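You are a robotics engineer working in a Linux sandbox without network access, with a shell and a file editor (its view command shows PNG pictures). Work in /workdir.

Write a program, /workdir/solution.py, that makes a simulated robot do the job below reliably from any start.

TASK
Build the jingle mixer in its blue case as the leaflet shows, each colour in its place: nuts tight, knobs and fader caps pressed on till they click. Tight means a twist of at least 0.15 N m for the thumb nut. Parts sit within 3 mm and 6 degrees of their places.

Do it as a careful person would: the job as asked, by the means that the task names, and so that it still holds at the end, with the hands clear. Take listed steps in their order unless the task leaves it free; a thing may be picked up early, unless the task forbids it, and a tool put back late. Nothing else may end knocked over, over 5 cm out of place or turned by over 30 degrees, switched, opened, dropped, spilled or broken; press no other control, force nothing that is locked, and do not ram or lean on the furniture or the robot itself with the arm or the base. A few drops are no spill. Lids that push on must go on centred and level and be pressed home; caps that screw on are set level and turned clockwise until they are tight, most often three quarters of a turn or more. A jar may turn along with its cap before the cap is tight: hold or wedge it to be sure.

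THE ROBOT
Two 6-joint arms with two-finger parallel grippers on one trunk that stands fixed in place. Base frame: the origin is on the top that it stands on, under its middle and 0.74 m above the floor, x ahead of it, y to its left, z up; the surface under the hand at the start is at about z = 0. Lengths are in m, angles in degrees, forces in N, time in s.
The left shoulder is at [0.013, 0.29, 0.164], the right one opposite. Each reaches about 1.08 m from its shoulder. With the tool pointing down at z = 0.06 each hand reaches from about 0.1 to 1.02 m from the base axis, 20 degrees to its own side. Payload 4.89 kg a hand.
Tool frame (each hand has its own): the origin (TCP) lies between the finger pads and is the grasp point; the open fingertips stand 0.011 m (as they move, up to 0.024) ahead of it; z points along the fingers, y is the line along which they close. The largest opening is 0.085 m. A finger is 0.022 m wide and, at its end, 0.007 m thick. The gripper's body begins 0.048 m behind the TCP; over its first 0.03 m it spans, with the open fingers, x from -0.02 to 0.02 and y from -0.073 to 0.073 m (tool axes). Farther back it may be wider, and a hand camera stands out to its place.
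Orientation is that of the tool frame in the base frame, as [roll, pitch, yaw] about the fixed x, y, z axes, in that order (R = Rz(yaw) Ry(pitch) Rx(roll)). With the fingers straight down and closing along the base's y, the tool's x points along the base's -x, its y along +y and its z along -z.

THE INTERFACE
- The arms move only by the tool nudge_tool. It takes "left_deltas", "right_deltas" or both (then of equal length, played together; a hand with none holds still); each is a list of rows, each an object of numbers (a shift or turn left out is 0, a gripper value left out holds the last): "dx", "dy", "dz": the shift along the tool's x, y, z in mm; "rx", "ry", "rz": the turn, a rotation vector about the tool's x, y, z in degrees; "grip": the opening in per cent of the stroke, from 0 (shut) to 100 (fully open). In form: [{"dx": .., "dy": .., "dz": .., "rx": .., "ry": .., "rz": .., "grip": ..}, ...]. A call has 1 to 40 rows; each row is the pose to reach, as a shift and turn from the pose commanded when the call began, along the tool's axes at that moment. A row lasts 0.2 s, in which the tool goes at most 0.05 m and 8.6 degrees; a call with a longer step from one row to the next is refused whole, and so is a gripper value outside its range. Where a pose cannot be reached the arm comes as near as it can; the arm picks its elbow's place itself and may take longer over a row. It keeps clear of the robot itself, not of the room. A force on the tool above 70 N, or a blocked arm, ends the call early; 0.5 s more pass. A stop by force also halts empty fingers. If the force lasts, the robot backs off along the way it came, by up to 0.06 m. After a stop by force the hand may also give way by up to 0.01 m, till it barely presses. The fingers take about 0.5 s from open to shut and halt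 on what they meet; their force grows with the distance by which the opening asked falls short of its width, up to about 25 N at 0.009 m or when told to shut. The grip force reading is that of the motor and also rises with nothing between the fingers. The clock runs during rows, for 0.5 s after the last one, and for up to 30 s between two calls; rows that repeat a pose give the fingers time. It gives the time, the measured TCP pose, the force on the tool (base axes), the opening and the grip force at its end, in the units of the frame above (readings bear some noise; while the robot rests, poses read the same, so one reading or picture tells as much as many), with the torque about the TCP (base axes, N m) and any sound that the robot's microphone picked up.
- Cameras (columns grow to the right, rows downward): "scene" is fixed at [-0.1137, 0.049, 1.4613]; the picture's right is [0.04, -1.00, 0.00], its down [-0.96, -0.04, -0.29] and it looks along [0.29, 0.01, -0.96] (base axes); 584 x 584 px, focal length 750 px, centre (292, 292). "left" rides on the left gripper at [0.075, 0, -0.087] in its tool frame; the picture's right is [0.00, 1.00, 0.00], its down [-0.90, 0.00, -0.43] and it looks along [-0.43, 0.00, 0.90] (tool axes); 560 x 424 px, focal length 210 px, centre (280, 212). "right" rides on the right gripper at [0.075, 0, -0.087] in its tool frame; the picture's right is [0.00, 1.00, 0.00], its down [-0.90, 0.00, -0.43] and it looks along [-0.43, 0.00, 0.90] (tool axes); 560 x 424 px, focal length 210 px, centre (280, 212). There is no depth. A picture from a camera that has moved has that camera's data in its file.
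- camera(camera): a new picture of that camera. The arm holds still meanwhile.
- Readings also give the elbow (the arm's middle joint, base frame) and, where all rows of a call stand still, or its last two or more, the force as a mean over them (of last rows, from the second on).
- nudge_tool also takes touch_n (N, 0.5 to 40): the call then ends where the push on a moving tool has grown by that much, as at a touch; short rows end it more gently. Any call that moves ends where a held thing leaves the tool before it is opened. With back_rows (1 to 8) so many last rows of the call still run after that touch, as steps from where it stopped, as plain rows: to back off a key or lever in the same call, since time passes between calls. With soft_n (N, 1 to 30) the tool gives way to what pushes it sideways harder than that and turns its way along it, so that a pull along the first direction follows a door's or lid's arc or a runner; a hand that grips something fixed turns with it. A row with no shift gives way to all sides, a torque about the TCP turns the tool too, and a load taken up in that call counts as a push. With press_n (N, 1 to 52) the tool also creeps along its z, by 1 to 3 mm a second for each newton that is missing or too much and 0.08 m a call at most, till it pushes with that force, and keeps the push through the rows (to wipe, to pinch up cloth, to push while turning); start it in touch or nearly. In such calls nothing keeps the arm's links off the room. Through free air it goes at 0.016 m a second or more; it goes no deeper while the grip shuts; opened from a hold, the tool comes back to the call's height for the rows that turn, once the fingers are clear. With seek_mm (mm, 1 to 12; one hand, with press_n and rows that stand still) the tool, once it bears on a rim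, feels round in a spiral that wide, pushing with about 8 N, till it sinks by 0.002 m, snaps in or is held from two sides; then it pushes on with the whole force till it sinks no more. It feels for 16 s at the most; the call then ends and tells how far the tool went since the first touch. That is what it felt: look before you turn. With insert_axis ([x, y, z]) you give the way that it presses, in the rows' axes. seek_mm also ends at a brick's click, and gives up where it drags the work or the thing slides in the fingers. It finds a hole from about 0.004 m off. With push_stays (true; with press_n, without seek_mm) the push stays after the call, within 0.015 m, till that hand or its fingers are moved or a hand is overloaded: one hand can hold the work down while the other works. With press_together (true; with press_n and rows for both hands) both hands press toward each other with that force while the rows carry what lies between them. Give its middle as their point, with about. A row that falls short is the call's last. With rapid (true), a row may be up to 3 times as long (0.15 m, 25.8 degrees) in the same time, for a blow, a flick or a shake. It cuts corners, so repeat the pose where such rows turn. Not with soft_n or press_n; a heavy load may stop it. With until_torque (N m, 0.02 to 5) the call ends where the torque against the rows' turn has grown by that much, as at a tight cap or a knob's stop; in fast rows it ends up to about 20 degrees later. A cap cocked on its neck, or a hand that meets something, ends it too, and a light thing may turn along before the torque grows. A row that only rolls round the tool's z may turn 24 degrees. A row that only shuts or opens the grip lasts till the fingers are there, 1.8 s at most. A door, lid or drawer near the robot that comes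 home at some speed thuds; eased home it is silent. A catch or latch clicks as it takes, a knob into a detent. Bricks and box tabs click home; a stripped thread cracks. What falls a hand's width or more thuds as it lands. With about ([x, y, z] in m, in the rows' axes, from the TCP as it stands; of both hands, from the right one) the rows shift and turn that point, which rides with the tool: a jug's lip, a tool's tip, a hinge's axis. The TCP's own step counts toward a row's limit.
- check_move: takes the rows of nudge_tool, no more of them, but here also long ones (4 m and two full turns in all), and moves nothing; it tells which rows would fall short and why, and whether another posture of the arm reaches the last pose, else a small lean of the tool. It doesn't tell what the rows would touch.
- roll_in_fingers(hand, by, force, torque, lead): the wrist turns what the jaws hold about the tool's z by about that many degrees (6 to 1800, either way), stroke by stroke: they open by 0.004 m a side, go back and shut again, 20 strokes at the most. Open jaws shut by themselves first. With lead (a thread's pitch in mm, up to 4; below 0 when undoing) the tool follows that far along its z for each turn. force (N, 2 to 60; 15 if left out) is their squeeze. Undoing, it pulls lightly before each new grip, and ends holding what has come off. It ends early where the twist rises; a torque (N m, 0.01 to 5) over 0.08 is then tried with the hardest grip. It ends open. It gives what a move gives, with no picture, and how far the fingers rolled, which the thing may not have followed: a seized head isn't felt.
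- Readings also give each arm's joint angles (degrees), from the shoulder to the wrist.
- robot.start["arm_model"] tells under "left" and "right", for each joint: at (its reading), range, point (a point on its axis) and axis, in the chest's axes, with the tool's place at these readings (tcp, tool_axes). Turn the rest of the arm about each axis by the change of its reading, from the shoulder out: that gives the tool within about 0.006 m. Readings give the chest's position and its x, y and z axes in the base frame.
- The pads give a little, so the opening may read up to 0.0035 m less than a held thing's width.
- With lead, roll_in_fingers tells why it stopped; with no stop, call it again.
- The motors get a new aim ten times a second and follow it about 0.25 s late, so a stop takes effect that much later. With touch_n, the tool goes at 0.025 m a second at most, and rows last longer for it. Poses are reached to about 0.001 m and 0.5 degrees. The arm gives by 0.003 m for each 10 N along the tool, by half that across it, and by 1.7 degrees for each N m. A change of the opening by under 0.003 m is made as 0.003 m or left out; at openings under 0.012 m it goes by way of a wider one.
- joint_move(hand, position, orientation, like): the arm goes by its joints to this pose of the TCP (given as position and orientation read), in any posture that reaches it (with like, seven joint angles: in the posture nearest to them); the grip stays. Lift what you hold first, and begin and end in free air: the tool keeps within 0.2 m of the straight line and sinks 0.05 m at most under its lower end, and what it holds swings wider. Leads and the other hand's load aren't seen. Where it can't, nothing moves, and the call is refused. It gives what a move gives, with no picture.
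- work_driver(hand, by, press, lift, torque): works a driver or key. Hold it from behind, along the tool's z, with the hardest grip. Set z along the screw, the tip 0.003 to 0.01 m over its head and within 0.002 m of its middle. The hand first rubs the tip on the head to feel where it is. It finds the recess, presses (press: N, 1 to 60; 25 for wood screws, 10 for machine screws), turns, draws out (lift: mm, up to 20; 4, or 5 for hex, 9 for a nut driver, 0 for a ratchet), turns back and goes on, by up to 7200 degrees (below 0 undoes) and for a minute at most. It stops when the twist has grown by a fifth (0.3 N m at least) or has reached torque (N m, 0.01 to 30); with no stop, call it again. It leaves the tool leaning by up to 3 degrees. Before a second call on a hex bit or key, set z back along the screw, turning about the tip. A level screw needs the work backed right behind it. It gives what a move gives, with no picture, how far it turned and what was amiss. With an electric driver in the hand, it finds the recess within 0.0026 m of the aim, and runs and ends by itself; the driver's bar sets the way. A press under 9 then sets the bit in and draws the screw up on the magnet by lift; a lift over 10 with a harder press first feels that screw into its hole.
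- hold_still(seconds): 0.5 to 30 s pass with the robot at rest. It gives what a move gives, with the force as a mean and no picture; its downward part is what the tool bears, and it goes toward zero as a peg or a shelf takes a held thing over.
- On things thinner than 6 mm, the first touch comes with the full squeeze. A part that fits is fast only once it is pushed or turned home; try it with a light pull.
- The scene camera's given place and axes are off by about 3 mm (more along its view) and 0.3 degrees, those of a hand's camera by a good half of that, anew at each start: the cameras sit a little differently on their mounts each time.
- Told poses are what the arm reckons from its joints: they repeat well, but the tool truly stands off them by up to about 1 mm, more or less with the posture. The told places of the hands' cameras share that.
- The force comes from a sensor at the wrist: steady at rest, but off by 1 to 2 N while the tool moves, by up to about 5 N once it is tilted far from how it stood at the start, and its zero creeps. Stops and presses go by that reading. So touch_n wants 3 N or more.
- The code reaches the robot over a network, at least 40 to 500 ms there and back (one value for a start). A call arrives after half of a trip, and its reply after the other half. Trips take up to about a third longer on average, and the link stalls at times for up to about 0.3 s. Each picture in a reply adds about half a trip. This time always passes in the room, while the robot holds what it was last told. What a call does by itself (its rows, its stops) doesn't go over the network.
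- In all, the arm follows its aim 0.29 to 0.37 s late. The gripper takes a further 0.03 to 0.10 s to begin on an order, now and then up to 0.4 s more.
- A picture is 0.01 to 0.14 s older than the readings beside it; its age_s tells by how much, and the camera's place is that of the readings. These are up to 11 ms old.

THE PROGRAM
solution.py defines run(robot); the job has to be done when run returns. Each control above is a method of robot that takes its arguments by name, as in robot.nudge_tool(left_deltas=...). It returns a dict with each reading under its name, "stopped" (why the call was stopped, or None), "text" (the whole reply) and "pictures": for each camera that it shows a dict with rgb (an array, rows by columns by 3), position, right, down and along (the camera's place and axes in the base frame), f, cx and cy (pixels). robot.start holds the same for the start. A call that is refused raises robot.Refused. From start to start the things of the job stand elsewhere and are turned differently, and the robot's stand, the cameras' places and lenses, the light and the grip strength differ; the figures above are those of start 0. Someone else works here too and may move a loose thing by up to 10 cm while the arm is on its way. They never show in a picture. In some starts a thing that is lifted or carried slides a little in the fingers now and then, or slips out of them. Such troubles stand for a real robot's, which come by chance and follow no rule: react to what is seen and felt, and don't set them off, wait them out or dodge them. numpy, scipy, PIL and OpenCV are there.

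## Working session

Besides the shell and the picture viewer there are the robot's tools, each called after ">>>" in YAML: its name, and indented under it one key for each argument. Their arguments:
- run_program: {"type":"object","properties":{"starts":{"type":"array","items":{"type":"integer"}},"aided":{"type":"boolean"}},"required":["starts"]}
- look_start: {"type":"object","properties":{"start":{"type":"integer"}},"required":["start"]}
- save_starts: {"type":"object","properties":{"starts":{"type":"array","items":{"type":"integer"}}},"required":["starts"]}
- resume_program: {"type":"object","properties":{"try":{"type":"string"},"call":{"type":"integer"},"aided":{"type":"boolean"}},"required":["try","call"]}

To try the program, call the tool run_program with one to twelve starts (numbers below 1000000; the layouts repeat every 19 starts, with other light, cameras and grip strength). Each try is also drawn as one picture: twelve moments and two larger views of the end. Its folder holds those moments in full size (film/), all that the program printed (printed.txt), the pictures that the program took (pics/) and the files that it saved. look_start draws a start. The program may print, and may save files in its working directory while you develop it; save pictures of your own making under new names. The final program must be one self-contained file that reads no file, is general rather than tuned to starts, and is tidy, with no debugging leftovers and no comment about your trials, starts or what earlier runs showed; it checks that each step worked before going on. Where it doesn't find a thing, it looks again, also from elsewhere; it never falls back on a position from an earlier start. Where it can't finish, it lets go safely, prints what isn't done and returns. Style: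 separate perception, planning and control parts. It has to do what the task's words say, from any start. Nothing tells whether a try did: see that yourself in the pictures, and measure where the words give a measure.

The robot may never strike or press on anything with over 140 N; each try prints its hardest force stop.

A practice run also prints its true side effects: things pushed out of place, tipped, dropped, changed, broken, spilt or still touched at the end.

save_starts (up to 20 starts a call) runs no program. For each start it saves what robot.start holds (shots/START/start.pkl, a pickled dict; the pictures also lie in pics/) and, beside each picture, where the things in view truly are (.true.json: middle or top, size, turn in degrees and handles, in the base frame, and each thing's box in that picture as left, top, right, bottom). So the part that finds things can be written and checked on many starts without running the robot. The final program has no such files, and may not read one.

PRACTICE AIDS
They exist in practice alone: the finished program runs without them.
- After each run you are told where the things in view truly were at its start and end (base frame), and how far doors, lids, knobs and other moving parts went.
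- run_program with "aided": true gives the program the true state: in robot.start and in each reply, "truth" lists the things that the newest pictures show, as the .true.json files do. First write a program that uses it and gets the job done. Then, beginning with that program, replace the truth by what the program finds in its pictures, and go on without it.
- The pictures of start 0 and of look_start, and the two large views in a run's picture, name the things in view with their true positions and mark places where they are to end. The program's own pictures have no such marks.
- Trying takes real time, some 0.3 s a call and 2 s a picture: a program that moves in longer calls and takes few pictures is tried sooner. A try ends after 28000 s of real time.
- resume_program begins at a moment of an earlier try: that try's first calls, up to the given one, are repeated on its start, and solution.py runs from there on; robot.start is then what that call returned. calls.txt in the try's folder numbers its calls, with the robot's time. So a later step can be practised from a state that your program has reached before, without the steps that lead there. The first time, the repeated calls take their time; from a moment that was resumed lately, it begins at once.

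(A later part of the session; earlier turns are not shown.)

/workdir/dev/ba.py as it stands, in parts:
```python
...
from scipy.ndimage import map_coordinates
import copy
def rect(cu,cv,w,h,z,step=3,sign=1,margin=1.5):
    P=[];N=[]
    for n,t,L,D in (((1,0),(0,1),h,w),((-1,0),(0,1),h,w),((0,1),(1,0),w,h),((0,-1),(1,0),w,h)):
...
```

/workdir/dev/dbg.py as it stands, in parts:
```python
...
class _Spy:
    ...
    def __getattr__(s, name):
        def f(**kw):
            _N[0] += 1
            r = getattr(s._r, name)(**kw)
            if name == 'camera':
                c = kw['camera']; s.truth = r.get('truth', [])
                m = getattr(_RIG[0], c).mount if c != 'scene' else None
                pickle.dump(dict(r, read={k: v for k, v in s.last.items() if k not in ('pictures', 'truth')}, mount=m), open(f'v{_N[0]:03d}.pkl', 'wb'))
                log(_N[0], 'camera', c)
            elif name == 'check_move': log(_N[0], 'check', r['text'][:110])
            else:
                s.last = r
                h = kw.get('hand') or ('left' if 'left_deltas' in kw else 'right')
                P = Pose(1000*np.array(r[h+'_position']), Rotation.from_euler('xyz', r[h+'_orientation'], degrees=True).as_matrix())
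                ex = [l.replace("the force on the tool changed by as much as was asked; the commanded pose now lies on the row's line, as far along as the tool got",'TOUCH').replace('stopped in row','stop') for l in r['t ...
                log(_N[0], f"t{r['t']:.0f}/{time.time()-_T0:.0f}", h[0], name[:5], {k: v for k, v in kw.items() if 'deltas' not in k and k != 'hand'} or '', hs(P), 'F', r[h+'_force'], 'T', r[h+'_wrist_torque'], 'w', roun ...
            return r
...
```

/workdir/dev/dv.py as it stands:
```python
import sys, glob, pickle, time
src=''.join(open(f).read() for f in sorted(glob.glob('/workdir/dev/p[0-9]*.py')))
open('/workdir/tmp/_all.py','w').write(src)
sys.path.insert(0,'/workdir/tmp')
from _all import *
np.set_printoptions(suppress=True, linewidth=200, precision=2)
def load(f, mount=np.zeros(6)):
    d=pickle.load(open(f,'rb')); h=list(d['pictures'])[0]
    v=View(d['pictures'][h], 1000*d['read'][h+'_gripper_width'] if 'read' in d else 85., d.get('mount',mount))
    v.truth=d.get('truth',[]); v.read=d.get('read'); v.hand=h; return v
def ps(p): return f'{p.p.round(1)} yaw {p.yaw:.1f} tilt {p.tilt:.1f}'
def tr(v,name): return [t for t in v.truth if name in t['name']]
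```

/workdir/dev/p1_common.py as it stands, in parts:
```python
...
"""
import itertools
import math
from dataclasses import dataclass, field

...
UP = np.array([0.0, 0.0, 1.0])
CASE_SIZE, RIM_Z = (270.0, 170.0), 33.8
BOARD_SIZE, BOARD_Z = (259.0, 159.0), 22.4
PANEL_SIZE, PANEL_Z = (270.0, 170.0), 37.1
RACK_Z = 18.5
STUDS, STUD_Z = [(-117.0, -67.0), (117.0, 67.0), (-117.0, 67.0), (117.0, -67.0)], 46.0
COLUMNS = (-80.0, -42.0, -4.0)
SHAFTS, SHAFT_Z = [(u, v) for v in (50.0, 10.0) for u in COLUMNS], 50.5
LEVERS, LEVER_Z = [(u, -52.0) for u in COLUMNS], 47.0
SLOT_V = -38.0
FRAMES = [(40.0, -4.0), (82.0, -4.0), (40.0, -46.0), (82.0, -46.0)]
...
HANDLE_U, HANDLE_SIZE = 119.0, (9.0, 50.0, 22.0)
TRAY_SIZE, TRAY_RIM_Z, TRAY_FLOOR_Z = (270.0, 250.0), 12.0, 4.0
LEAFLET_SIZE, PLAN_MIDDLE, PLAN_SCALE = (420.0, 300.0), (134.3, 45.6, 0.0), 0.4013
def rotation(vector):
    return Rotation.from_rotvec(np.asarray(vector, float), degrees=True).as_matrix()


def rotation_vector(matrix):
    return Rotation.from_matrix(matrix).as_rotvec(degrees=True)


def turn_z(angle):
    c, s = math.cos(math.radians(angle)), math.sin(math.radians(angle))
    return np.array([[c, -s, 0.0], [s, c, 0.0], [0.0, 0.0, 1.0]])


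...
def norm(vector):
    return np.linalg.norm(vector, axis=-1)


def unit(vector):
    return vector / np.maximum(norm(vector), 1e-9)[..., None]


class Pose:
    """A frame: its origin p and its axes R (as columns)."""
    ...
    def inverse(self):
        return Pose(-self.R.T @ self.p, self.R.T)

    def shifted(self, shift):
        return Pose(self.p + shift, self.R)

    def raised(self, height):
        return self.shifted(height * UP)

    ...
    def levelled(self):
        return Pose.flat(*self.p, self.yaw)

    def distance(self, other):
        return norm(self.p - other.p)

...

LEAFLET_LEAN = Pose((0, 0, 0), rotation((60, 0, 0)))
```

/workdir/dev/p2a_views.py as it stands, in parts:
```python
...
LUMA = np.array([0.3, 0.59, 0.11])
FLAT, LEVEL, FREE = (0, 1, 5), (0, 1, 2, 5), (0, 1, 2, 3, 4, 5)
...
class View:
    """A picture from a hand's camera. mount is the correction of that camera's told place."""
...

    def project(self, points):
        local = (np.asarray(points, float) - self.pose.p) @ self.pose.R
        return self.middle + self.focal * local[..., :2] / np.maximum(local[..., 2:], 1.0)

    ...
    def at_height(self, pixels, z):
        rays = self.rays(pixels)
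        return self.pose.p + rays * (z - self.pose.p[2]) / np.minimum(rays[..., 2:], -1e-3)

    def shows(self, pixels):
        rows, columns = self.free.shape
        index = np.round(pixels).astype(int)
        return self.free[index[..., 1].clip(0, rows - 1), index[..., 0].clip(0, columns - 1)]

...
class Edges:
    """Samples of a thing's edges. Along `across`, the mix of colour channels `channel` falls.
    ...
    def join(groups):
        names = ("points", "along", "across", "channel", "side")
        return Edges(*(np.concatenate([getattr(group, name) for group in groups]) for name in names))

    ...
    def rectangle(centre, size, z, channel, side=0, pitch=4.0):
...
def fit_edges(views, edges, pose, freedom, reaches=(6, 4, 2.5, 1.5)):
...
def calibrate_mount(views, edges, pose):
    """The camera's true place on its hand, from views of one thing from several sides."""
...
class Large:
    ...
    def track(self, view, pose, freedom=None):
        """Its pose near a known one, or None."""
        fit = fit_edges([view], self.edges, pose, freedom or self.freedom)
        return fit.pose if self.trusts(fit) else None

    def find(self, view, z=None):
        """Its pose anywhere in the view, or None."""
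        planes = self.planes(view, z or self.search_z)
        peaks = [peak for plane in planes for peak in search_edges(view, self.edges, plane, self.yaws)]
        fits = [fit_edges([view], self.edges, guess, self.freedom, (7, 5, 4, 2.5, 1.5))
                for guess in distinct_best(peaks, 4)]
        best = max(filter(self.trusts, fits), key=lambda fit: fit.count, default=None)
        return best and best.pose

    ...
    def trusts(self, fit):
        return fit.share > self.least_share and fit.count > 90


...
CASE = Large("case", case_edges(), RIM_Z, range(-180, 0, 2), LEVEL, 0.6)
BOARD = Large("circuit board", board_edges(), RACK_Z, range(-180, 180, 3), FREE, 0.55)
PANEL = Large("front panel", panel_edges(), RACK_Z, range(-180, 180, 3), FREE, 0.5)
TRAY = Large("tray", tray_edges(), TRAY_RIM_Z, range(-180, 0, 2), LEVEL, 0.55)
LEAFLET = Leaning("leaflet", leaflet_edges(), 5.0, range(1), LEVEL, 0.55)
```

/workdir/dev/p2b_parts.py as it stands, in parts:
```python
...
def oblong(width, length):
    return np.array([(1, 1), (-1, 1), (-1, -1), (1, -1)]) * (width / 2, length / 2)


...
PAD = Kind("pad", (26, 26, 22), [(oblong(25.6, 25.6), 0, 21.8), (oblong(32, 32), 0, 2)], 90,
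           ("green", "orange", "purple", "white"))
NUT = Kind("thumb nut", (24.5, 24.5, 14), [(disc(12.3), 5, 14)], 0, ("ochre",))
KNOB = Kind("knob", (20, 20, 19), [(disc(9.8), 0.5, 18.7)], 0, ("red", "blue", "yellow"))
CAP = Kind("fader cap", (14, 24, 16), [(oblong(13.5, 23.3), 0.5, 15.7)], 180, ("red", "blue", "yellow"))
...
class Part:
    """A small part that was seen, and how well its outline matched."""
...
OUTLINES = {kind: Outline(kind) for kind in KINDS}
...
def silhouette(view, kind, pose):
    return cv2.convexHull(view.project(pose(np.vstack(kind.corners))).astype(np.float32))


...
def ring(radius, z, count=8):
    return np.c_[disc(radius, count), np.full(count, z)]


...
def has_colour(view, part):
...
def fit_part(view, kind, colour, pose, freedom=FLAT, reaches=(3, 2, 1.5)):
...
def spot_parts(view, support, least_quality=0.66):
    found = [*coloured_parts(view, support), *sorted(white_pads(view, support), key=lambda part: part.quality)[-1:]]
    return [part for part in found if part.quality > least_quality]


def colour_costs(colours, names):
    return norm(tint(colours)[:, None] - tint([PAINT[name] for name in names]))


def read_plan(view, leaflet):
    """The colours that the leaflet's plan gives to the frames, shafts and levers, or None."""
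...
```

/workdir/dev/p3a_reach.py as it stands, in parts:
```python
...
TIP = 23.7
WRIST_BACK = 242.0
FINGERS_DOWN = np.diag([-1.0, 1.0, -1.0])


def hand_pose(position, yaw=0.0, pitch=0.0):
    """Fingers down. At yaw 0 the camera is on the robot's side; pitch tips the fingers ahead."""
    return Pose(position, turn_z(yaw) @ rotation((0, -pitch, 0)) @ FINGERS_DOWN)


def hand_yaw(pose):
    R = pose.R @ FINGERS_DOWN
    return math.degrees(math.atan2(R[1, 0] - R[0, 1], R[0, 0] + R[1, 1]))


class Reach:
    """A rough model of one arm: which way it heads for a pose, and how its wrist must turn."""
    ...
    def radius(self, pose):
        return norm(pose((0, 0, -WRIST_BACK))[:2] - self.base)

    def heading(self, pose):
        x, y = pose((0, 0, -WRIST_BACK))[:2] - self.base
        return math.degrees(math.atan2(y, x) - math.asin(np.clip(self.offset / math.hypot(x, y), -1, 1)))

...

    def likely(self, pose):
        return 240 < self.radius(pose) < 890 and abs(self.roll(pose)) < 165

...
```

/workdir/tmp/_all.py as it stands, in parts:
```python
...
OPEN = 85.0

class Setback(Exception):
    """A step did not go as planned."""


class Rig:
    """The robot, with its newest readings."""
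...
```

```bash
cd /workdir; python3 - <<'E'
s=open('dev/p1_common.py').read()
s=s.replace("import itertools\n","import copy\nimport itertools\n").replace("from dataclasses import dataclass, field","from dataclasses import dataclass, replace")
s=s.replace('''LEAFLET_LEAN = Pose''','''class Setback(Exception):
    """A step did not go as planned."""


LEAFLET_LEAN = Pose''')
open('dev/p1_common.py','w').write(s)
s=open('dev/p2a_views.py').read()
s=s.replace('''    def project(self, points):''','''    def within(self, frame):
        """The same view, told in the axes of the given frame."""
        view = copy.copy(self)
        view.pose = frame.inverse() @ self.pose
        return view

    def project(self, points):''')
s=s.replace('''    def find(self, view, z=None):''','''    def refine(self, view, pose):
        """Its pose where it is known to lie flat and is partly hidden, or None."""
        fit = fit_edges([view], self.edges, pose, FLAT, (5, 3, 2, 1.5))
        return fit.pose if fit.share > 0.33 and fit.count > 45 and fit.pose.distance(pose) < 5 else None

    def find(self, view, z=None):''')
open('dev/p2a_views.py','w').write(s)
s=open('dev/p2b_parts.py').read()
s=s.replace('''def colour_costs''','''def held_pose(view, hand, part):
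    """Where a held part is in the hand's axes, or None if it has slid from where it was gripped."""
    fit = fit_edges([view.within(hand)], OUTLINES[part.kind], part.pose, (0,), (4, 2.5, 2))
    return fit.pose if fit.share > 0.6 and fit.pose.distance(part.pose) < 1.5 else None


def colour_costs''')
open('dev/p2b_parts.py','w').write(s)
E
cat > dev/p2c_bench.py <<'E'
# ======================================================================================
# Perception: what is known of the bench
# ======================================================================================

SEAT_Z = {PAD: BOARD_Z, NUT: PANEL_Z + 0.2, KNOB: PANEL_Z + 1, CAP: PANEL_Z + 1}
ENTRY_Z = {PAD: BOARD_Z + 3.5, NUT: STUD_Z, KNOB: SHAFT_Z, CAP: LEVER_Z}


@dataclass(eq=False)
class Place:
    """Where a small part belongs."""
    kind: Kind
    colour: str
    spot: tuple
    filled: bool = False

    def pose(self, deck, turn=0.0):
        return deck @ Pose.flat(*self.spot, SEAT_Z[self.kind], turn)


class Bench:
    """The poses of the things, as the right hand's camera last saw them.

    `top` is the uppermost of case, board and panel so far, and `deck` its frame, set down on the table."""

    def __init__(self):
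        self.top = CASE
        self.deck = self.tray = self.leaflet = None
        self.places, self.loose = [], []

    def support(self, point):
        """The height on which a part would stand there, or None where none can."""
        def over(frame, size):
            return frame is not None and (abs(frame.inverse()(point)[:2]) < np.divide(size, 2)).all()

        if over(self.leaflet.levelled() @ Pose.flat(0, 300, 0), (LEAFLET_SIZE[0], 600)):
            return None
        if over(self.deck, CASE_SIZE):
            return PANEL_Z if self.top is PANEL else BOARD_Z
        return TRAY_FLOOR_Z if over(self.tray, TRAY_SIZE) else 0.0

    def fitted(self):
        return [Part(place.kind, place.colour, place.pose(self.deck)) for place in self.places if place.filled]

    def note_parts(self, view, reach=400.0):
        """Brings the list of loose parts up to date. Returns those that this view shows."""
        def gone(part):
            if any(norm(part.middle - other.middle) < 14 for other in seen):
                return True
            in_view = view.shows(silhouette(view, part.kind, part.pose)).all()
            return in_view and part.pose.distance(view.pose) < 0.7 * reach and not has_colour(view, part)

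        seen = [part for part in spot_parts(view, self.support) if part.pose.distance(view.pose) < reach
                and all(norm((part.middle - other.middle)[:2]) > 18 for other in self.fitted())]
        self.loose = seen + [part for part in self.loose if not gone(part)]
        return seen

    def forget(self, part):
        self.loose = [other for other in self.loose if other is not part]

    def stock(self, kind, colour):
        return [part for part in self.loose if (part.kind, part.colour) == (kind, colour)]

    def note_deck(self, view):
        """Measures the uppermost plate anew. Tells whether it is still about where it was."""
        pose = self.top.refine(view, self.deck.raised(PANEL_Z if self.top is PANEL else BOARD_Z))
        if pose:
            self.deck = pose.at_height(0)
        return pose is not None

    def shows_filled(self, view, place):
        seat = place.pose(self.deck)
        part = fit_part(view, place.kind, place.colour, seat)
        return part.quality > 0.5 and part.pose.distance(seat) < 2.5 and part.pose.angle(seat) < 5


E
python3 - <<'E'
s=open('/workdir/dev/p3a_reach.py').read()
a=s.index('    def likely')
s=s[:a]+'''    def slack(self, pose):
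        """How far the wrist is inside the ring that it can reach."""
        least = np.interp(pose.p[2], (30, 120), (250, 215))
        return min(self.radius(pose) - least, 890 - self.radius(pose))

    def likely(self, pose):
        return self.slack(pose) > 0 and abs(self.roll(pose)) < ROLL_LIMIT + 8

    def between(self, start, end, fractions, about):
        """Poses on the way. The point `about` goes straight, and the wrist turns the way that its range allows."""
        yaws = [self.heading(pose) + self.roll(pose) for pose in (start, end)]
        leans = [rotation_vector(turn_z(-yaw) @ pose.R @ FINGERS_DOWN) for yaw, pose in zip(yaws, (start, end))]
        ends = np.c_[[start(about), end(about)], leans, yaws]
        return [Pose(mix[:3], turn_z(mix[6]) @ rotation(mix[3:6]) @ FINGERS_DOWN) @ Pose(np.negative(about))
                for mix in ends[0] + np.outer(fractions, ends[1] - ends[0])]

    def path(self, poses, step, turn, about=(0, 0, 0)):
        """The way through the poses, cut into steps no longer than the given ones."""
        path = []
        for start, end in itertools.pairwise(poses):
            rough = self.between(start, end, np.linspace(0, 1, 9), about)
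            need = 8 * max(max(a.distance(b) / step, a.angle(b) / turn) for a, b in itertools.pairwise(rough))
            count = max(1, math.ceil(need))
            path += self.between(start, end, np.arange(1, count + 1) / count, about)
        return path


'''
s=s.replace("WRIST_BACK = 242.0\n","WRIST_BACK = 242.0\nROLL_LIMIT = 155.0\nOPEN = 85.0\nCARRY_Z = 115.0\n")
open('/workdir/dev/p3a_reach.py','w').write(s)
E
cat > dev/p3b_plans.py <<'E'
@dataclass
class Block:
    """A box or an upright cylinder, placed by the middle of its foot."""
    pose: Pose
    size: tuple
    is_round: bool = False


def part_block(part):
    return Block(part.pose, part.kind.size, not part.kind.symmetry)


def wall_blocks(frame, size, height, thickness):
    length, width = size
    return [Block(frame @ Pose.flat(0, (across - thickness) / 2 * side, 0), (along, thickness, height))
            for frame, along, across in ((frame, length, width), (frame @ Pose.flat(0, 0, 0, 90), width, length))
            for side in (-1, 1)]


def mixer_blocks(bench):
    def standing(spots, size, is_round=False):
        return [Block(bench.deck @ Pose.flat(*spot, 0), size, is_round) for spot in spots]

    blocks = wall_blocks(bench.deck, CASE_SIZE, RIM_Z, 4) + [part_block(part) for part in bench.fitted()]
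    blocks += standing(STUDS, (6, 6, STUD_Z), True) + standing(SHAFTS, (6, 6, SHAFT_Z), True)
    blocks += standing(LEVERS, (5, 9, LEVER_Z))
    if bench.top is PANEL:
        handles = standing([(-HANDLE_U, 0), (HANDLE_U, 0)], (*HANDLE_SIZE[:2], PANEL_Z + HANDLE_SIZE[2]))
        return blocks + handles + standing([(0, 0)], (*PANEL_SIZE, PANEL_Z))
    faders = standing([(u, SLOT_V) for u in COLUMNS], (12, 52, BOARD_Z + 9))
    return blocks + faders + standing([(0, 0)], (*BOARD_SIZE, BOARD_Z))


class Obstacles:
    """All that the hands must keep clear of, but for one part."""

    def __init__(self, bench, bases, but=None):
        blocks = [Block(Pose((0, 0, -100)), (4000, 4000, 100)), Block(Pose((0, 0, 0)), (96, 96, 900), True),
                  Block(bench.leaflet @ Pose((0, LEAFLET_SIZE[1] / 2, -20)), (*np.add(LEAFLET_SIZE, 10), 23))]
        blocks += [Block(Pose((*base, 0)), (160, 160, 240), True) for base in bases]
        blocks += mixer_blocks(bench) + [part_block(part) for part in bench.loose if part is not but]
        if bench.tray:
            blocks += [Block(bench.tray, (*TRAY_SIZE, TRAY_FLOOR_Z))]
            blocks += wall_blocks(bench.tray, TRAY_SIZE, TRAY_RIM_Z, 4)
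        self.middles = np.array([block.pose((0, 0, block.size[2] / 2)) for block in blocks])[:, None]
        self.axes = np.array([block.pose.R for block in blocks])
        self.halves = np.array([block.size for block in blocks])[:, None] / 2
        self.radii = self.halves[..., 0] * [[block.is_round] for block in blocks]

    def clearance(self, points):
        excess = abs((points - self.middles) @ self.axes) - self.halves
        flat = excess[..., :2] + self.radii[..., None]
        side = norm(np.maximum(flat, 0)) + np.minimum(flat.max(-1), 0) - self.radii
        return np.maximum(side, excess[..., 2]).min()


def hand_points(opening, narrowest=None):
    """Points on the hand, in its own axes, with the fingers anywhere between the two openings."""
    inner = (opening if narrowest is None else narrowest) / 2
    fingers = [(x, side * y, TIP - height)
               for height, thickness in ((0, 7), (5, 9), (10, 12), (15, 14), (30, 20), (45, 32), (70, 45))
               for y in np.linspace(inner, opening / 2 + thickness, 5 if height == 0 else 2)
               for x in (-11, -4, 4, 11) for side in (-1, 1)]
    camera = list(itertools.product((55, 100), (-25, 25), (-70, -120)))
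    return np.vstack([fingers, camera, ring(48, -90), ring(48, -150), ring(60, -200), ring(60, -290)])


HAND_POINTS = hand_points(60, 20)
PINCH = 7.0
TIP_HEIGHT = {PAD: 10.0, NUT: 4.0, KNOB: 6.5, CAP: 4.5}


@dataclass
class Grasp:
    """Where the hand takes a part, how the part then sits in it, and whether it can be fitted like that."""
    hand: Pose
    hold: Pose
    width: float
    opening: float
    direct: bool


class Planner:
    """Chooses grasps, routes and spots for one arm."""

    def __init__(self, bench, reach, bases):
        self.bench, self.reach, self.bases = bench, reach, bases

    def obstacles(self, but=None):
        return Obstacles(self.bench, self.bases, but)

    def routes(self, start, goal):
        """Ways from above the start to above the goal, the shortest first."""
        obstacles = self.obstacles()
        ends = [pose.at_height(max(pose.p[2], CARRY_Z)) for pose in (start, goal)]
        axes = [ends[0].R, self.reach.between(*ends, [0.5], (0, 0, 0))[0].R, ends[1].R]
        hubs = [Pose((self.bench.deck.p[0] + x, y, CARRY_Z + 15), R)
                for x in (-60, 30, 100) for y in (-260, -150, -60) for R in axes]
        hubs.sort(key=lambda hub: sum(max(hub.distance(end), 5 * hub.angle(end)) for end in ends))
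        room = min(12, *(obstacles.clearance(end(HAND_POINTS)) - 3 for end in ends))
        slack = min(15, *(self.reach.slack(end) - 3 for end in ends))
        for route in [ends] + [[ends[0], hub, ends[1]] for hub in hubs]:
            if all(self.reach.slack(pose) > slack and obstacles.clearance(pose(HAND_POINTS)) > room
                   for pose in self.reach.path(route, 30, 15)):
                yield route

    def grasps(self, part):
        """Grasps of a loose part, the best first: from straight above if it can be, else leaning."""
        obstacles = self.obstacles(but=part)
        for pitches, offsets, rises in (((0,), (0,), (0,)), ((0,), (0, -6, 6), (0, 3)),
                                        ((-15, 15), (0, -5, 5), (1, 4)), ((-28, 28, -40, 40), (0,), (3, 6))):
            rated = []
            for pitch, offset, rise, play in itertools.product(pitches, offsets, rises, (14, 7)):
                for grasp in self.grasps_like(part, pitch, offset, rise, play):
                    if self.reach.likely(grasp.hand):
                        room = obstacles.clearance(grasp.hand(hand_points(grasp.opening, grasp.width)))
                        side_room = obstacles.clearance(grasp.hand(hand_points(grasp.opening + 8) * (1.3, 1, 1)))
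                        merit = (min(room, 3) + min(side_room, 3) / 2 + play / 7 + 2 * grasp.direct
                                 + min(self.reach.slack(grasp.hand), 40) / 15 - abs(hand_yaw(grasp.hand) - 20) / 90)
                        rated += [(merit, grasp)] * bool(room > 1.2)
            yield from (grasp for _, grasp in sorted(rated, key=lambda pair: -pair[0])[:8])

    @staticmethod
    def grasps_like(part, pitch, offset, rise, play):
        kind = part.kind
        for turn in range(0, 360, 90 if kind.symmetry else 15):
            pinch = hand_pose(part.pose((0, 0, TIP_HEIGHT[kind] + rise + PINCH)), part.pose.yaw + turn, pitch)
            hand = pinch @ Pose((offset, 0, PINCH - TIP))
            pose = part.pose if kind.symmetry else part.pose @ Pose.flat(0, 0, 0, turn)
            width = kind.size[1 if turn % 180 == 0 else 0]
            direct = pitch == offset == rise == 0 and width == kind.size[0]
            yield Grasp(hand, hand.inverse() @ pose, width, width + play, direct)

    def turns(self, place, hold):
        """The turns in which a held part can go to its place, the best first."""
        obstacles = self.obstacles()
        points = hand_points(place.kind.size[0] + 6)[:, None] + oblong(5, 5) @ np.eye(2, 3)

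        def merit(turn):
            hand = place.pose(self.bench.deck, turn) @ hold.inverse()
            camera_aside = norm((hand((75, 0, 0)) - self.bench.deck.p)[:2])
            return (min(obstacles.clearance(hand(points.reshape(-1, 3))), 2) - camera_aside / 50
                    - abs(hand_yaw(hand) - 20) / 120 - 100 * (not self.reach.likely(hand)))

        return sorted(range(0, 360, int(place.kind.symmetry or 15)), key=merit, reverse=True)[:4]

    def rests(self, part, hand):
        """Hand poses that stand a held part upright on a free spot, the best first."""
        obstacles = self.obstacles()
        upright = (hand @ part.pose).levelled()
        rated = []
        for x, y in itertools.product(range(160, 520, 20), range(-400, 0, 20)):
            z = self.bench.support((x, y, 0))
            if z in (0, TRAY_FLOOR_Z) and self.reach.slack(hand_pose((x, y, 30))) > 25:
                room = sum(obstacles.clearance(ring(radius, z + 5, 24) + (x, y, 0)) > 3 for radius in range(0, 56, 7))
                rated += [(room - norm(hand.p[:2] - (x, y)) / 300, (x, y, z))] * bool(room > 4)
        for _, point in sorted(rated, reverse=True)[:6]:
            for turn in (0, -45, 45, -90, 90, 180):
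                rest = Pose.flat(*point, upright.yaw + turn) @ part.pose.inverse()
                if self.reach.likely(rest) and obstacles.clearance(rest.raised(4)(hand_points(40))) > 2:
                    yield rest

    def lowest_spin(self, hand, opening):
        """The lowest height at which the hand can turn all the way round, here."""
        obstacles = self.obstacles()
        points = np.vstack([hand_pose(hand.p * (1, 1, 0), yaw)(hand_points(opening)) for yaw in range(0, 360, 15)])
        heights = np.arange(PANEL_Z + TIP + TIP_HEIGHT[NUT], hand.p[2], 0.5)
        return next((z for z in heights if obstacles.clearance(points + z * UP) > 1.5), hand.p[2])

    def plate_route(self, start, goal, hold):
        """Hand poses that bring a held plate from its start to beside its goal, and their cost; or None."""
        obstacles = self.obstacles()
        outline = hold(Edges.rectangle((0, 0), PANEL_SIZE, 0, LUMA, pitch=20).points)
        points = np.vstack([HAND_POINTS, outline])
        beside = Pose((max(goal.p[0], 320), goal.p[1] + 290, start.p[2]), goal.R)
        spots = [(self.bench.deck.p[0] + x, y, start.p[2]) for y in (450, 550, 650) for x in (140, 200)]
        for stops in [[]] + [[Pose(spot, start.R), Pose(spot, goal.R)] for spot in spots]:
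            route = [pose @ hold.inverse() for pose in (start, *stops, beside, goal.at_height(start.p[2]))]
            path = route[:1] + self.reach.path(route, 30, 10, hold.p)
            rolls = [self.reach.roll(pose) for pose in path]
            farthest = max(self.bench.leaflet.p[0] + 180, route[0](outline)[:, 0].max() + 2)
            room = min(15, obstacles.clearance(route[0](points)) - 2)
            if abs(np.diff(rolls)).max() < 90 and all(
                    self.reach.likely(pose) and pose(outline)[:, 0].max() < farthest
                    and obstacles.clearance(pose(points)) > room for pose in path):
                return route[1:-1], len(path)
        return None


E
cat > dev/p4a_control.py <<'E'
# ======================================================================================
# Control
# ======================================================================================

class Rig:
    """The robot, with its newest readings and the number of clicks that it has heard."""

    def __init__(self, robot):
        self.robot = robot
        self.readings = robot.start
        self.clicks = 0
        self.left, self.right = Arm(self, "left"), Arm(self, "right")

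    def call(self, control, **arguments):
        try:
            self.readings = getattr(self.robot, control)(**arguments)
        except self.robot.Refused as refusal:
            raise Setback(f"the robot refused a move: {refusal}") from refusal
        self.clicks += any(line.startswith("heard") and ("snap" in line or "click" in line)
                           for line in self.readings["text"].splitlines())
        return self.readings


class Arm:
    """One arm with its gripper and camera. aim is the pose that it was last told to reach."""

    def __init__(self, rig, side):
        self.rig, self.side = rig, side
        self.reach = Reach(rig.robot.start["arm_model"][side])
        self.aim = self.pose
        self.mount = np.zeros(6)

    def reading(self, name):
        return np.array(self.rig.readings[f"{self.side}_{name}"], float)

    @property
    def pose(self):
        axes = Rotation.from_euler("xyz", self.reading("orientation"), degrees=True)
        return Pose(1000 * self.reading("position"), axes.as_matrix())

    @property
    def opening(self):
        return 1000 * float(self.reading("gripper_width"))

    def look(self):
        picture = self.rig.robot.camera(camera=self.side)["pictures"][self.side]
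        return View(picture, self.opening, self.mount)

    def rows(self, path, grip=None):
        rows = []
        for pose in path:
            step = self.aim.inverse() @ pose
            row = dict(zip(("dx", "dy", "dz", "rx", "ry", "rz"), map(float, (*step.p, *rotation_vector(step.R)))))
            rows.append(row if grip is None else {**row, "grip": float(100 * grip / OPEN)})
        return rows

    def reaches(self, *poses):
        rows = self.rows(self.reach.path([self.aim, *poses], 120, 45))
        try:
            return "fall short" not in self.rig.robot.check_move(**{f"{self.side}_deltas": rows})["text"]
        except self.rig.robot.Refused:
            return False

    def nudge(self, rows, end, **options):
        """Runs rows that lead to the pose `end`. Returns why they were stopped, or None."""
        reply = self.rig.call("nudge_tool", **{f"{self.side}_deltas": rows}, **options)
        stop = reply["stopped"] or ("out of reach" if "out of reach" in reply["text"] else None)
        self.aim = self.pose if stop or "press_n" in options else end
        return stop

    def follow(self, path, grip=None, **options):
        """Runs the path, one pose a row. Returns why it was stopped, or None."""
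        stop = None
        while path and not stop:
            count = next((i for i, pose in enumerate(path) if i == 40 or self.aim.angle(pose) > 170), len(path))
            stop = self.nudge(self.rows(path[:count], grip), path[count - 1], **options)
            path = path[count:]
        return stop

    def glide(self, path, grip=None):
        """Runs a path through free air and comes to rest."""
        stop = self.follow(path + path[-1:], grip)
        if stop:
            raise Setback(f"the {self.side} arm was stopped: {stop}")
        if self.aim.distance(self.pose) > 0.9 or self.aim.angle(self.pose) > 0.45:
            self.aim = self.pose

    def move(self, *poses, step=40.0, turn=8.0, grip=None, about=(0, 0, 0)):
        self.glide(self.reach.path([self.aim, *poses], step, turn, about), grip)

    def line_up(self, pose):
        """Moves to a pose near by, and makes up for what the arm then misses it by."""
        self.move(pose, step=8, turn=3)
        if norm((self.pose.p - pose.p)[:2]) > 0.45:
            self.aim = self.pose
            self.move(pose.raised(2), pose)

    def feel(self, pose, step, grip=None):
        """Moves towards the pose till something is touched. Tells whether it was."""
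        return bool(self.follow(self.reach.path([self.aim, pose], step, 4), grip, touch_n=4.5))

    def press(self, force, rows=3, **options):
        self.follow([self.aim] * rows, press_n=force, insert_axis=(-UP @ self.aim.R).tolist(), **options)

    def grip(self, opening):
        self.follow([self.aim] * 2, opening)

    def roll(self, angle, step, sink=0.0, openings=None, **options):
        """Turns clockwise about the fingers' own axis, with the grip set to two openings before and after."""
        count = max(1, math.ceil(abs(angle) / step))
        rows = [{"rz": float(angle * k / count), "dz": float(sink * k / count)} for k in range(1, count + 1)]
        if openings:
            before, after = ({"grip": float(100 * opening / OPEN)} for opening in openings)
            rows = [before, *rows, {**rows[-1], **after}]
        return self.nudge(rows, self.aim @ Pose.flat(0, 0, sink, angle), **options)


E
cat > dev/p4b_skills.py <<'E'
class Worker:
    """What both arms can do."""

    def __init__(self, arm, bench):
        self.arm, self.bench = arm, bench
        self.planner = Planner(bench, arm.reach, [arm.rig.left.reach.base, arm.rig.right.reach.base])

    def rise(self, z=CARRY_Z, grip=None):
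        if self.arm.aim.p[2] < z - 1:
            self.arm.move(self.arm.aim.at_height(z), step=20, grip=grip)

    def search(self, thing, viewpoints, heights=(None,)):
        """Looks for a large thing from one viewpoint after another."""
        for viewpoint in viewpoints:
            self.arm.move(viewpoint, grip=OPEN)
            view = self.arm.look()
            for z in heights:
                pose = thing.find(view, z)
                if pose:
                    return pose
        raise Setback(f"the {thing.name} was not found")

    def calibrate(self):
        """Finds the case, and from it how the camera sits on this hand. Returns the case's pose."""
        side = -np.sign(self.arm.reach.base[1])
        case = self.search(CASE, CASE_VIEWPOINTS)
        views = []
        for offset, yaw, pitch in (((0, -60 * side, 200), 0, 0), ((0, 0, 130), -60 * side, 0), ((0, 0, 130), 0, -20),
                                   ((-30, 40 * side, 120), 0, 20), ((0, 0, 130), 100 * side, 0)):
            self.arm.move(hand_pose(case.at_height(0).p + offset, yaw, pitch))
            views.append(self.arm.look())
        mount = calibrate_mount(views, CASE.edges, case)
        case = fit_edges(views, CASE.edges, case, LEVEL).pose
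        if not all(CASE.refine(view, case) for view in views):
            raise Setback("the case moved while it was measured")
        self.arm.mount = mount
        return case.at_height(0)


CASE_VIEWPOINTS = [hand_pose(point) for point in ((330, 70, 260), (330, -20, 280), (330, 160, 280), (260, 70, 300))]
PLATE_VIEWPOINTS = [hand_pose(point) for point in
                    ((340, 420, 240), (540, 420, 280), (440, 420, 320), (400, 560, 300), (540, 560, 300),
                     (330, 280, 300))]


@dataclass(eq=False)
class Plate:
    """The board or the panel: its height in the case, and where and how wide the fingers take it."""
    thing: Large
    z: float
    grips: list
    width: float
    fingertips_down: bool


BOARD_PLATE = Plate(BOARD, BOARD_Z, [hand_pose((*SHAFTS[5], 43.5), yaw) for yaw in (90, -90)], 6, False)
PANEL_PLATE = Plate(PANEL, PANEL_Z, [hand_pose((u, v, TIP), yaw) for u in (HANDLE_U, -HANDLE_U)
                                     for v, yaw in ((18, 90), (-18, -90))], 10, True)
PLATE_CARRY_Z = 80.0


class PlateLayer(Worker):
    """Lays the board and the panel on the studs, with the left arm."""

    def __init__(self, arm, bench):
        super().__init__(arm, bench)
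        self.hold = None

    def come(self):
        self.arm.move(hand_pose((380, 400, max(self.arm.aim.p[2], 250))), grip=OPEN)

    def park(self):
        self.rise(150)
        self.come()
        self.arm.move(hand_pose((193, 840, 350), 60))

    def find(self, plate):
        viewpoints = PLATE_VIEWPOINTS[plate is PANEL_PLATE:] + PLATE_VIEWPOINTS[:1] + CASE_VIEWPOINTS[:1]
        return self.search(plate.thing, viewpoints, (RACK_Z, 3, 42))

    def choose_grip(self, plate, pose):
        start = pose.levelled().at_height(PLATE_CARRY_Z)
        plans = [(self.planner.plate_route(start, self.bench.deck, grip.inverse()), grip)
                 for grip in plate.grips if self.arm.reach.likely(pose @ grip)]
        plans = [(plan[1], grip) for plan, grip in plans if plan]
        if not plans:
            raise Setback(f"the {plate.thing.name} cannot be carried from where it lies")
        return min(plans, key=lambda pair: pair[0])[1]

    def pick(self, plate):
        arm = self.arm
        pose = self.find(plate)
        grip = self.choose_grip(plate, pose)
        arm.move((pose @ grip).at_height(200), (pose @ grip).raised(70), grip=plate.width + 18)
        pose = plate.thing.track(arm.look(), pose)
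        if not pose:
            raise Setback(f"the {plate.thing.name} is no longer where it was")
        hand = pose @ grip
        arm.move(hand @ Pose((0, 0, -28)), step=15)
        if arm.feel(hand @ Pose((0, 0, -4 * plate.fingertips_down)), 5):
            raise Setback(f"the fingers met something over the {plate.thing.name}")
        if plate.fingertips_down:
            arm.feel(hand @ Pose((0, 0, 2)), 1)
        arm.grip(0)
        self.hold = arm.pose.inverse() @ pose
        self.check_grip(plate)
        arm.move(arm.aim.raised(PLATE_CARRY_Z - pose.p[2]), step=8)

    def check_grip(self, plate):
        if abs(self.arm.opening - plate.width) > 3.5:
            raise Setback(f"the {plate.thing.name} is not in the fingers")

    def measure_hold(self, plate):
        """Sees how the plate hangs in the fingers now. Returns its pose."""
        self.check_grip(plate)
        view, guess = self.arm.look(), self.arm.pose @ self.hold
        fits = (fit_edges([view], plate.thing.edges, self.arm.pose @ Pose((0, 0, 0), rotation(sag)) @ self.hold, FREE,
                          (12, 8, 5, 3, 2, 1.5))
                for sag in ((0, 0, 0), (6, 0, 0), (-6, 0, 0), (0, 7, 0), (0, -7, 0)))
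        pose = next((fit.pose for fit in fits if plate.thing.trusts(fit)), None) or plate.thing.find(view, guess.p[2])
        if not pose:
            raise Setback(f"the {plate.thing.name} has slid in the fingers")
        self.hold = self.arm.pose.inverse() @ pose
        return pose

    def bring(self, plate):
        """Carries the plate to beside the case."""
        start = self.measure_hold(plate).levelled().at_height(PLATE_CARRY_Z)
        plan = self.planner.plate_route(start, self.bench.deck, self.hold)
        if not plan:
            raise Setback(f"there is no way to the case with the {plate.thing.name}")
        self.arm.move(start @ self.hold.inverse(), *plan[0], step=22, turn=6, about=self.hold.p)

    def lay(self, plate, case):
        """Lowers the plate on the studs. Tells whether it went down; if not, it is lifted again."""
        arm = self.arm
        arm.move(case.raised(PLATE_CARRY_Z) @ self.hold.inverse(), step=22, turn=6)
        self.measure_hold(plate)
        arm.move(case.raised(SHAFT_Z + 10) @ self.hold.inverse(), step=8, turn=3)
        self.measure_hold(plate)
        arm.line_up(case.raised(SHAFT_Z + 6) @ self.hold.inverse())
        for attempt in range(4):
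            arm.feel(arm.aim.raised(plate.z - 2.5 - (arm.pose @ self.hold).p[2]), 2)
            pose = self.measure_hold(plate)
            if pose.p[2] < plate.z + 2 and pose.tilt < 1.5:
                return True
            if attempt < 3:
                arm.press(8, seek_mm=3 + attempt)
        arm.move(arm.aim.raised(PLATE_CARRY_Z - pose.p[2]), step=6)
        return False

    def release(self):
        self.arm.grip(self.arm.opening + 12)
        self.hold = None
        self.rise(130)

    def is_laid(self, plate, case):
        self.arm.move(hand_pose(case.p + (40, 0, 150)), grip=OPEN)
        pose = plate.thing.track(self.arm.look(), case.raised(plate.z))
        return bool(pose) and abs(pose.p[2] - plate.z) < 1.8 and pose.tilt < 1 and pose.angle(case) < 5

    def let_go(self):
        """Puts down what the hand may still hold, away from the case."""
        arm = self.arm
        if self.hold and arm.opening > 3:
            pose = arm.pose @ self.hold
            spot = Pose.flat(max(pose.p[0], 340), max(pose.p[1], self.bench.deck.p[1] + 330), PLATE_CARRY_Z, pose.yaw)
            hold, self.hold = self.hold, None
            arm.move(arm.aim.raised(PLATE_CARRY_Z - pose.p[2]), spot @ hold.inverse(), step=15, turn=4)
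            arm.feel(spot.at_height(0) @ hold.inverse(), 3)
        self.release()


PART_VIEWPOINTS = [((90, -270, 200), 0), ((-30, -230, 190), 0), ((-130, -200, 190), 90),
                   ((170, -400, 200), 0), ((-220, -230, 200), 120), ((30, -380, 170), 60), ((-110, -60, 170), 90),
                   ((70, -170, 150), -40), ((-80, -260, 150), 160), ((20, -260, 140), 90), ((30, 0, 170), 0),
                   ((-110, 110, 170), 90), ((30, 180, 200), 60)]
NUT_OPENING = 33.0


class Fitter(Worker):
    """Fetches the small parts and fits them, with the right arm. `held` is a part in the hand's axes."""

    def __init__(self, arm, bench):
        super().__init__(arm, bench)
        self.held = None
        self.strength = 25.0

    def route_to(self, goal, *further):
        routes = itertools.islice(self.planner.routes(self.arm.aim, goal), 3)
        return next((route for route in routes if self.arm.reaches(*route, goal, *further)), None)

    def travel(self, goal, *further, grip=None):
        """Goes up, across and down to the goal, if it and the further poses can be reached. Tells whether."""
        arm = self.arm
        route = self.route_to(goal, *further)
        if route:
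            legs = (([arm.aim, route[0]], 20), (route, 42), ([route[-1], goal], 16))
            arm.glide([pose for poses, step in legs for pose in arm.reach.path(poses, step, 8.2)], grip)
        return route is not None

    def park(self):
        """Waits aside, with the camera on the case."""
        self.rise()
        self.arm.move(hand_pose((self.bench.deck.p[0] + 50, -200, 200), 40), hand_pose((380, -380, 260), 100, 20),
                      grip=OPEN)

    def read_leaflet(self):
        x, y, _ = self.bench.deck.p
        self.bench.leaflet = self.search(LEAFLET, [hand_pose((x + dx, y + dy, 220), 0, 30)
                                                   for dx, dy in ((40, -130), (0, -60), (20, -220), (0, 40))])
        for offset in ((-65, 0, 75), (-50, 25, 80), (-80, -30, 90)):
            self.arm.move(hand_pose(self.bench.leaflet(PLAN_MIDDLE) + offset, 0, 30))
            view = self.arm.look()
            self.bench.leaflet = LEAFLET.track(view, self.bench.leaflet) or self.bench.leaflet
            plan = read_plan(view, self.bench.leaflet)
            if plan:
                return plan
        raise Setback("the colours in the leaflet could not be read")

    def views_round(self, viewpoints):
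        """Looks at the loose parts from one viewpoint after another."""
        for offset, yaw in viewpoints:
            viewpoint = hand_pose(self.bench.deck.p + offset, yaw)
            outward = unit(np.r_[viewpoint.p[:2] - self.arm.reach.base, 0])
            if self.travel(viewpoint.shifted(outward * max(20 - self.arm.reach.slack(viewpoint), 0)), grip=OPEN):
                view = self.arm.look()
                tray = self.bench.tray
                tray = tray and TRAY.refine(view, tray) or TRAY.find(view) or tray
                self.bench.tray = tray and tray.at_height(0)
                yield self.bench.note_parts(view)

    def survey(self):
        list(self.views_round(PART_VIEWPOINTS[:3]))

    def find_deck(self):
        """Looks at the mixer from above."""
        self.travel(hand_pose(self.bench.deck.p + (40, 0, 150)), grip=OPEN)
        if not self.bench.note_deck(self.arm.look()):
            thing, z = (PANEL, PANEL_Z) if self.bench.top is PANEL else (CASE, RIM_Z)
            self.bench.deck = self.search(thing, CASE_VIEWPOINTS, (z,)).levelled().at_height(0)

    def locate(self, kind, colour):
        views = self.views_round(PART_VIEWPOINTS)
        while not self.bench.stock(kind, colour):
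            if next(views, None) is None:
                raise Setback(f"no {colour} {kind.name} was found")
        return max(self.bench.stock(kind, colour), key=lambda part: part.quality - part.pose.distance(self.arm.aim) / 900)

    def approach(self, kind, colour):
        """Brings the hand over a part of this sort. Returns the part, as seen from there, and its grasp."""
        for _ in range(6):
            part = self.locate(kind, colour)
            grasp = next((grasp for grasp in self.planner.grasps(part)
                          if self.travel(grasp.hand.raised(42), grasp.hand, grip=max(grasp.opening, 45))), None)
            if grasp:
                seen = [other for other in self.bench.note_parts(self.arm.look())
                        if (other.kind, other.colour) == (kind, colour) and other.pose.distance(part.pose) < 10]
                for other in seen:
                    for better in self.planner.grasps(other):
                        if better.hand.angle(grasp.hand) < 25:
                            return other, better
            self.bench.forget(part)
        raise Setback(f"the hand could not get at a {colour} {kind.name}")

    def pick(self, kind, colour):
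        """Takes up a part. Tells whether it sits in the fingers so that it can be fitted."""
        arm = self.arm
        part, grasp = self.approach(kind, colour)
        arm.move(grasp.hand.raised(kind.height), step=15, grip=grasp.opening)
        self.bench.forget(part)
        if arm.feel(grasp.hand, 5) and arm.pose.distance(grasp.hand) > 2:
            raise Setback(f"the fingers met something beside the {kind.name}")
        arm.grip(0)
        if abs(arm.opening - grasp.width) > 3:
            raise Setback(f"the fingers missed the {kind.name}")
        self.strength = float(arm.reading("finger_force"))
        self.held = replace(part, pose=Pose(arm.pose.inverse()(part.pose.p) * (1, 0, 1), grasp.hold.R))
        return grasp.direct

    def put_down(self):
        """Stands the held part on a free spot."""
        arm, part = self.arm, self.held
        rest = next((rest for rest in self.planner.rests(part, arm.aim) if self.travel(rest.raised(14), rest)), None)
        if not rest:
            raise Setback(f"there is no free spot for the {part.kind.name}")
        arm.feel(rest.raised(-8), 2.5)
        self.bench.loose.append(replace(part, pose=rest @ part.pose))
        self.release(12)

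    def release(self, play):
        self.arm.grip(min(self.arm.opening + play, OPEN))
        self.held = None
        self.rise()

    def let_go(self):
        if self.held and self.arm.opening > 8:
            self.put_down()
        else:
            self.release(8)

    def offer(self, place):
        """Carries the held part over its place and lowers it till it bears."""
        arm, bench = self.arm, self.bench
        drop = ENTRY_Z[place.kind] - SEAT_Z[place.kind]

        def hand(turn):
            return place.pose(bench.deck, turn) @ self.held.pose.inverse()

        turn = next((turn for turn in self.planner.turns(place, self.held.pose)
                     if self.travel(hand(turn).raised(drop + 16), hand(turn))), None)
        if turn is None:
            raise Setback(f"the place of the {place.kind.name} is out of reach")
        view = arm.look()
        hold = held_pose(view, arm.pose, self.held)
        if not hold:
            raise Setback(f"the {place.kind.name} has slid in the fingers")
        if not bench.note_deck(view):
            raise Setback("the mixer is no longer where it was")
        self.held.pose = hold
        arm.line_up(hand(turn).raised(drop + 3))
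        arm.feel(hand(turn).raised(-2), 1.5 if drop < 9 else 2.2)

    def foot_height(self):
        return (self.arm.pose @ self.held.pose).p[2]

    def sink(self, z, force):
        """Feels round, if need be, till the held part's foot is below this height."""
        if self.foot_height() > z:
            self.arm.press(force, seek_mm=3)
        if self.foot_height() > z:
            raise Setback(f"the {self.held.kind.name} did not go on")

    def seat_pad(self):
        self.sink(SEAT_Z[PAD] + 1.5, 8)
        self.release(5)

    def press_on(self, place):
        """Presses a knob or cap on till it clicks; from above, if it only slides in the fingers."""
        arm, clicks = self.arm, self.arm.rig.clicks
        self.sink(ENTRY_Z[place.kind] - 4, 10)
        if arm.rig.clicks == clicks:
            arm.press(25, rows=5)
        top = (arm.pose @ self.held.pose).at_height(SEAT_Z[place.kind] + place.kind.height)
        self.release(8)
        if arm.rig.clicks == clicks:
            hand = Pose(top.p + TIP * UP, arm.aim.R)
            arm.move(hand.raised(14), step=10, grip=0)
            arm.feel(hand.raised(-2), 2.5)
            arm.press(32, rows=7)
            is_home = arm.pose.p[2] < hand.p[2] + 0.5
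            self.rise(grip=45)
            if arm.rig.clicks == clicks and not is_home:
                raise Setback(f"the {place.kind.name} did not click")

    def squeeze(self, force):
        """The opening to ask for, to grip a nut with about this force."""
        return NUT.size[0] - 9 * force / self.strength

    def screw_down(self):
        """Runs the held nut down in light, quick strokes, then tries it and nips it up with a firm grip."""
        arm = self.arm
        self.sink(STUD_Z - 1.5, 8)
        lowest = self.planner.lowest_spin(arm.pose, NUT_OPENING)

        def regrip(roll, force):
            sink = min(arm.pose.p[2] - lowest - 0.9, 0)
            arm.roll(arm.reach.roll(arm.pose) - roll, 23.8, sink, (NUT_OPENING, self.squeeze(force)))
            if abs(arm.opening - NUT.size[0]) > 1.6:
                raise Setback("the nut is not on its stud")

        arm.grip(self.squeeze(15))
        for _ in range(14):
            angle = arm.reach.roll(arm.pose) + ROLL_LIMIT
            if arm.roll(angle, 23.8, angle / 360, until_torque=0.11):
                regrip(max(arm.reach.roll(arm.pose), -40), 27)
                if arm.roll(70, 5, until_torque=0.18):
                    arm.roll(30, 5)
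                    return self.release(8)
            regrip(ROLL_LIMIT, 15)
        raise Setback("the nut did not get tight")

    def fit(self, place):
        for _ in range(3):
            if self.pick(place.kind, place.colour):
                break
            self.put_down()
        else:
            raise Setback(f"the {place.kind.name} could not be gripped squarely")
        self.offer(place)
        if place.kind is PAD:
            self.seat_pad()
        elif place.kind is NUT:
            self.screw_down()
        else:
            self.press_on(place)
        self.confirm(place)

    def confirm(self, place):
        """Looks whether the part sits in its place; if it does not seem to, also from other sides."""
        for yaw in (None, 0, 90, 170):
            if yaw is None or self.travel(hand_pose(place.pose(self.bench.deck).at_height(CARRY_Z).p, yaw), grip=OPEN):
                view = self.arm.look()
                if self.bench.note_deck(view) and self.bench.shows_filled(view, place):
                    place.filled = True
                    return
        raise Setback(f"the {place.kind.name} does not sit in its place")


E
cat > dev/p5_job.py <<'E'
# ======================================================================================
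# The job
# ======================================================================================

class Job:
    """The leaflet's steps, in their order."""

    def __init__(self, robot):
        self.rig, self.bench = Rig(robot), Bench()
        self.layer = PlateLayer(self.rig.left, self.bench)
        self.fitter = Fitter(self.rig.right, self.bench)

    def steps(self):
        return [("reading the leaflet and finding the parts", self.prepare),
                ("the circuit board", lambda: self.lay(BOARD_PLATE)),
                ("the jingle pads", lambda: self.fit_all(PAD)),
                ("the front panel", lambda: self.lay(PANEL_PLATE)),
                ("the thumb nuts", lambda: self.fit_all(NUT)),
                ("the knobs", lambda: self.fit_all(KNOB)),
                ("the fader caps", lambda: self.fit_all(CAP))]

    @staticmethod
    def persist(action, *remedies, attempts=6):
        """Does the action; after a setback, first the remedies and then the action again."""
        for attempt in range(attempts):
            try:
                for remedy in remedies if attempt else ():
                    remedy()
                return action()
            except Setback as setback:
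                print(f"Setback: {setback}.")
                if attempt == attempts - 1:
                    raise

    def prepare(self):
        for worker in (self.layer, self.fitter):
            worker.rise(345)
        self.layer.park()
        self.rig.right.move(hand_pose((330, -150, 345)))
        self.bench.deck = self.persist(self.fitter.calibrate, attempts=3)
        plan = {NUT: NUT.colours * len(STUDS), **self.persist(self.fitter.read_leaflet, attempts=2)}
        self.bench.places = [Place(kind, colour, spot)
                             for kind, spots in ((PAD, FRAMES), (NUT, STUDS), (KNOB, SHAFTS), (CAP, LEVERS))
                             for spot, colour in zip(spots, plan[kind])]
        self.persist(self.fitter.survey, attempts=2)

    def lay(self, plate):
        self.fitter.park()
        self.layer.come()
        if plate is BOARD_PLATE:
            self.persist(self.layer.calibrate, attempts=3)
        self.persist(lambda: self.try_to_lay(plate), self.layer.let_go)
        self.bench.top = plate.thing
        self.layer.park()
        self.persist(self.fitter.find_deck, attempts=2)

    def try_to_lay(self, plate):
        layer = self.layer
        case = layer.search(CASE, [hand_pose(self.bench.deck.p + (40, 0, 170)), *CASE_VIEWPOINTS]).at_height(0)
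        layer.pick(plate)
        layer.bring(plate)
        seen = CASE.find(self.rig.right.look())
        if seen and (seen.at_height(0).distance(case) > 6 or seen.angle(case) > 3):
            case = seen.at_height(0)
        self.bench.deck = case
        if not (layer.lay(plate, case) or layer.lay(plate, case)):
            raise Setback(f"the {plate.thing.name} did not go down on the studs")
        layer.release()
        if not layer.is_laid(plate, case):
            raise Setback(f"the {plate.thing.name} does not lie flat in its place")

    def fit_all(self, kind):
        for place in self.bench.places:
            if place.kind is kind:
                self.persist(lambda: self.fitter.fit(place), self.fitter.let_go, self.fitter.find_deck)

    def withdraw(self):
        for action in (self.fitter.let_go, self.layer.let_go, lambda: self.fitter.rise(200)):
            try:
                action()
            except Setback as setback:
                print(f"While letting go: {setback}.")


def run(robot):
    job = Job(robot)
    steps = job.steps()
    try:
        while steps:
            steps[0][1]()
            steps.pop(0)
        print("The mixer is built.")
    except Setback as setback:
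        print(f"Stopped, because {setback}. Not done: {'; '.join(name for name, _ in steps)}.")
    job.withdraw()
E
python3 -c "
import sys; sys.path.insert(0,'dev')
from dv import *"
```

```text
(no output)
```

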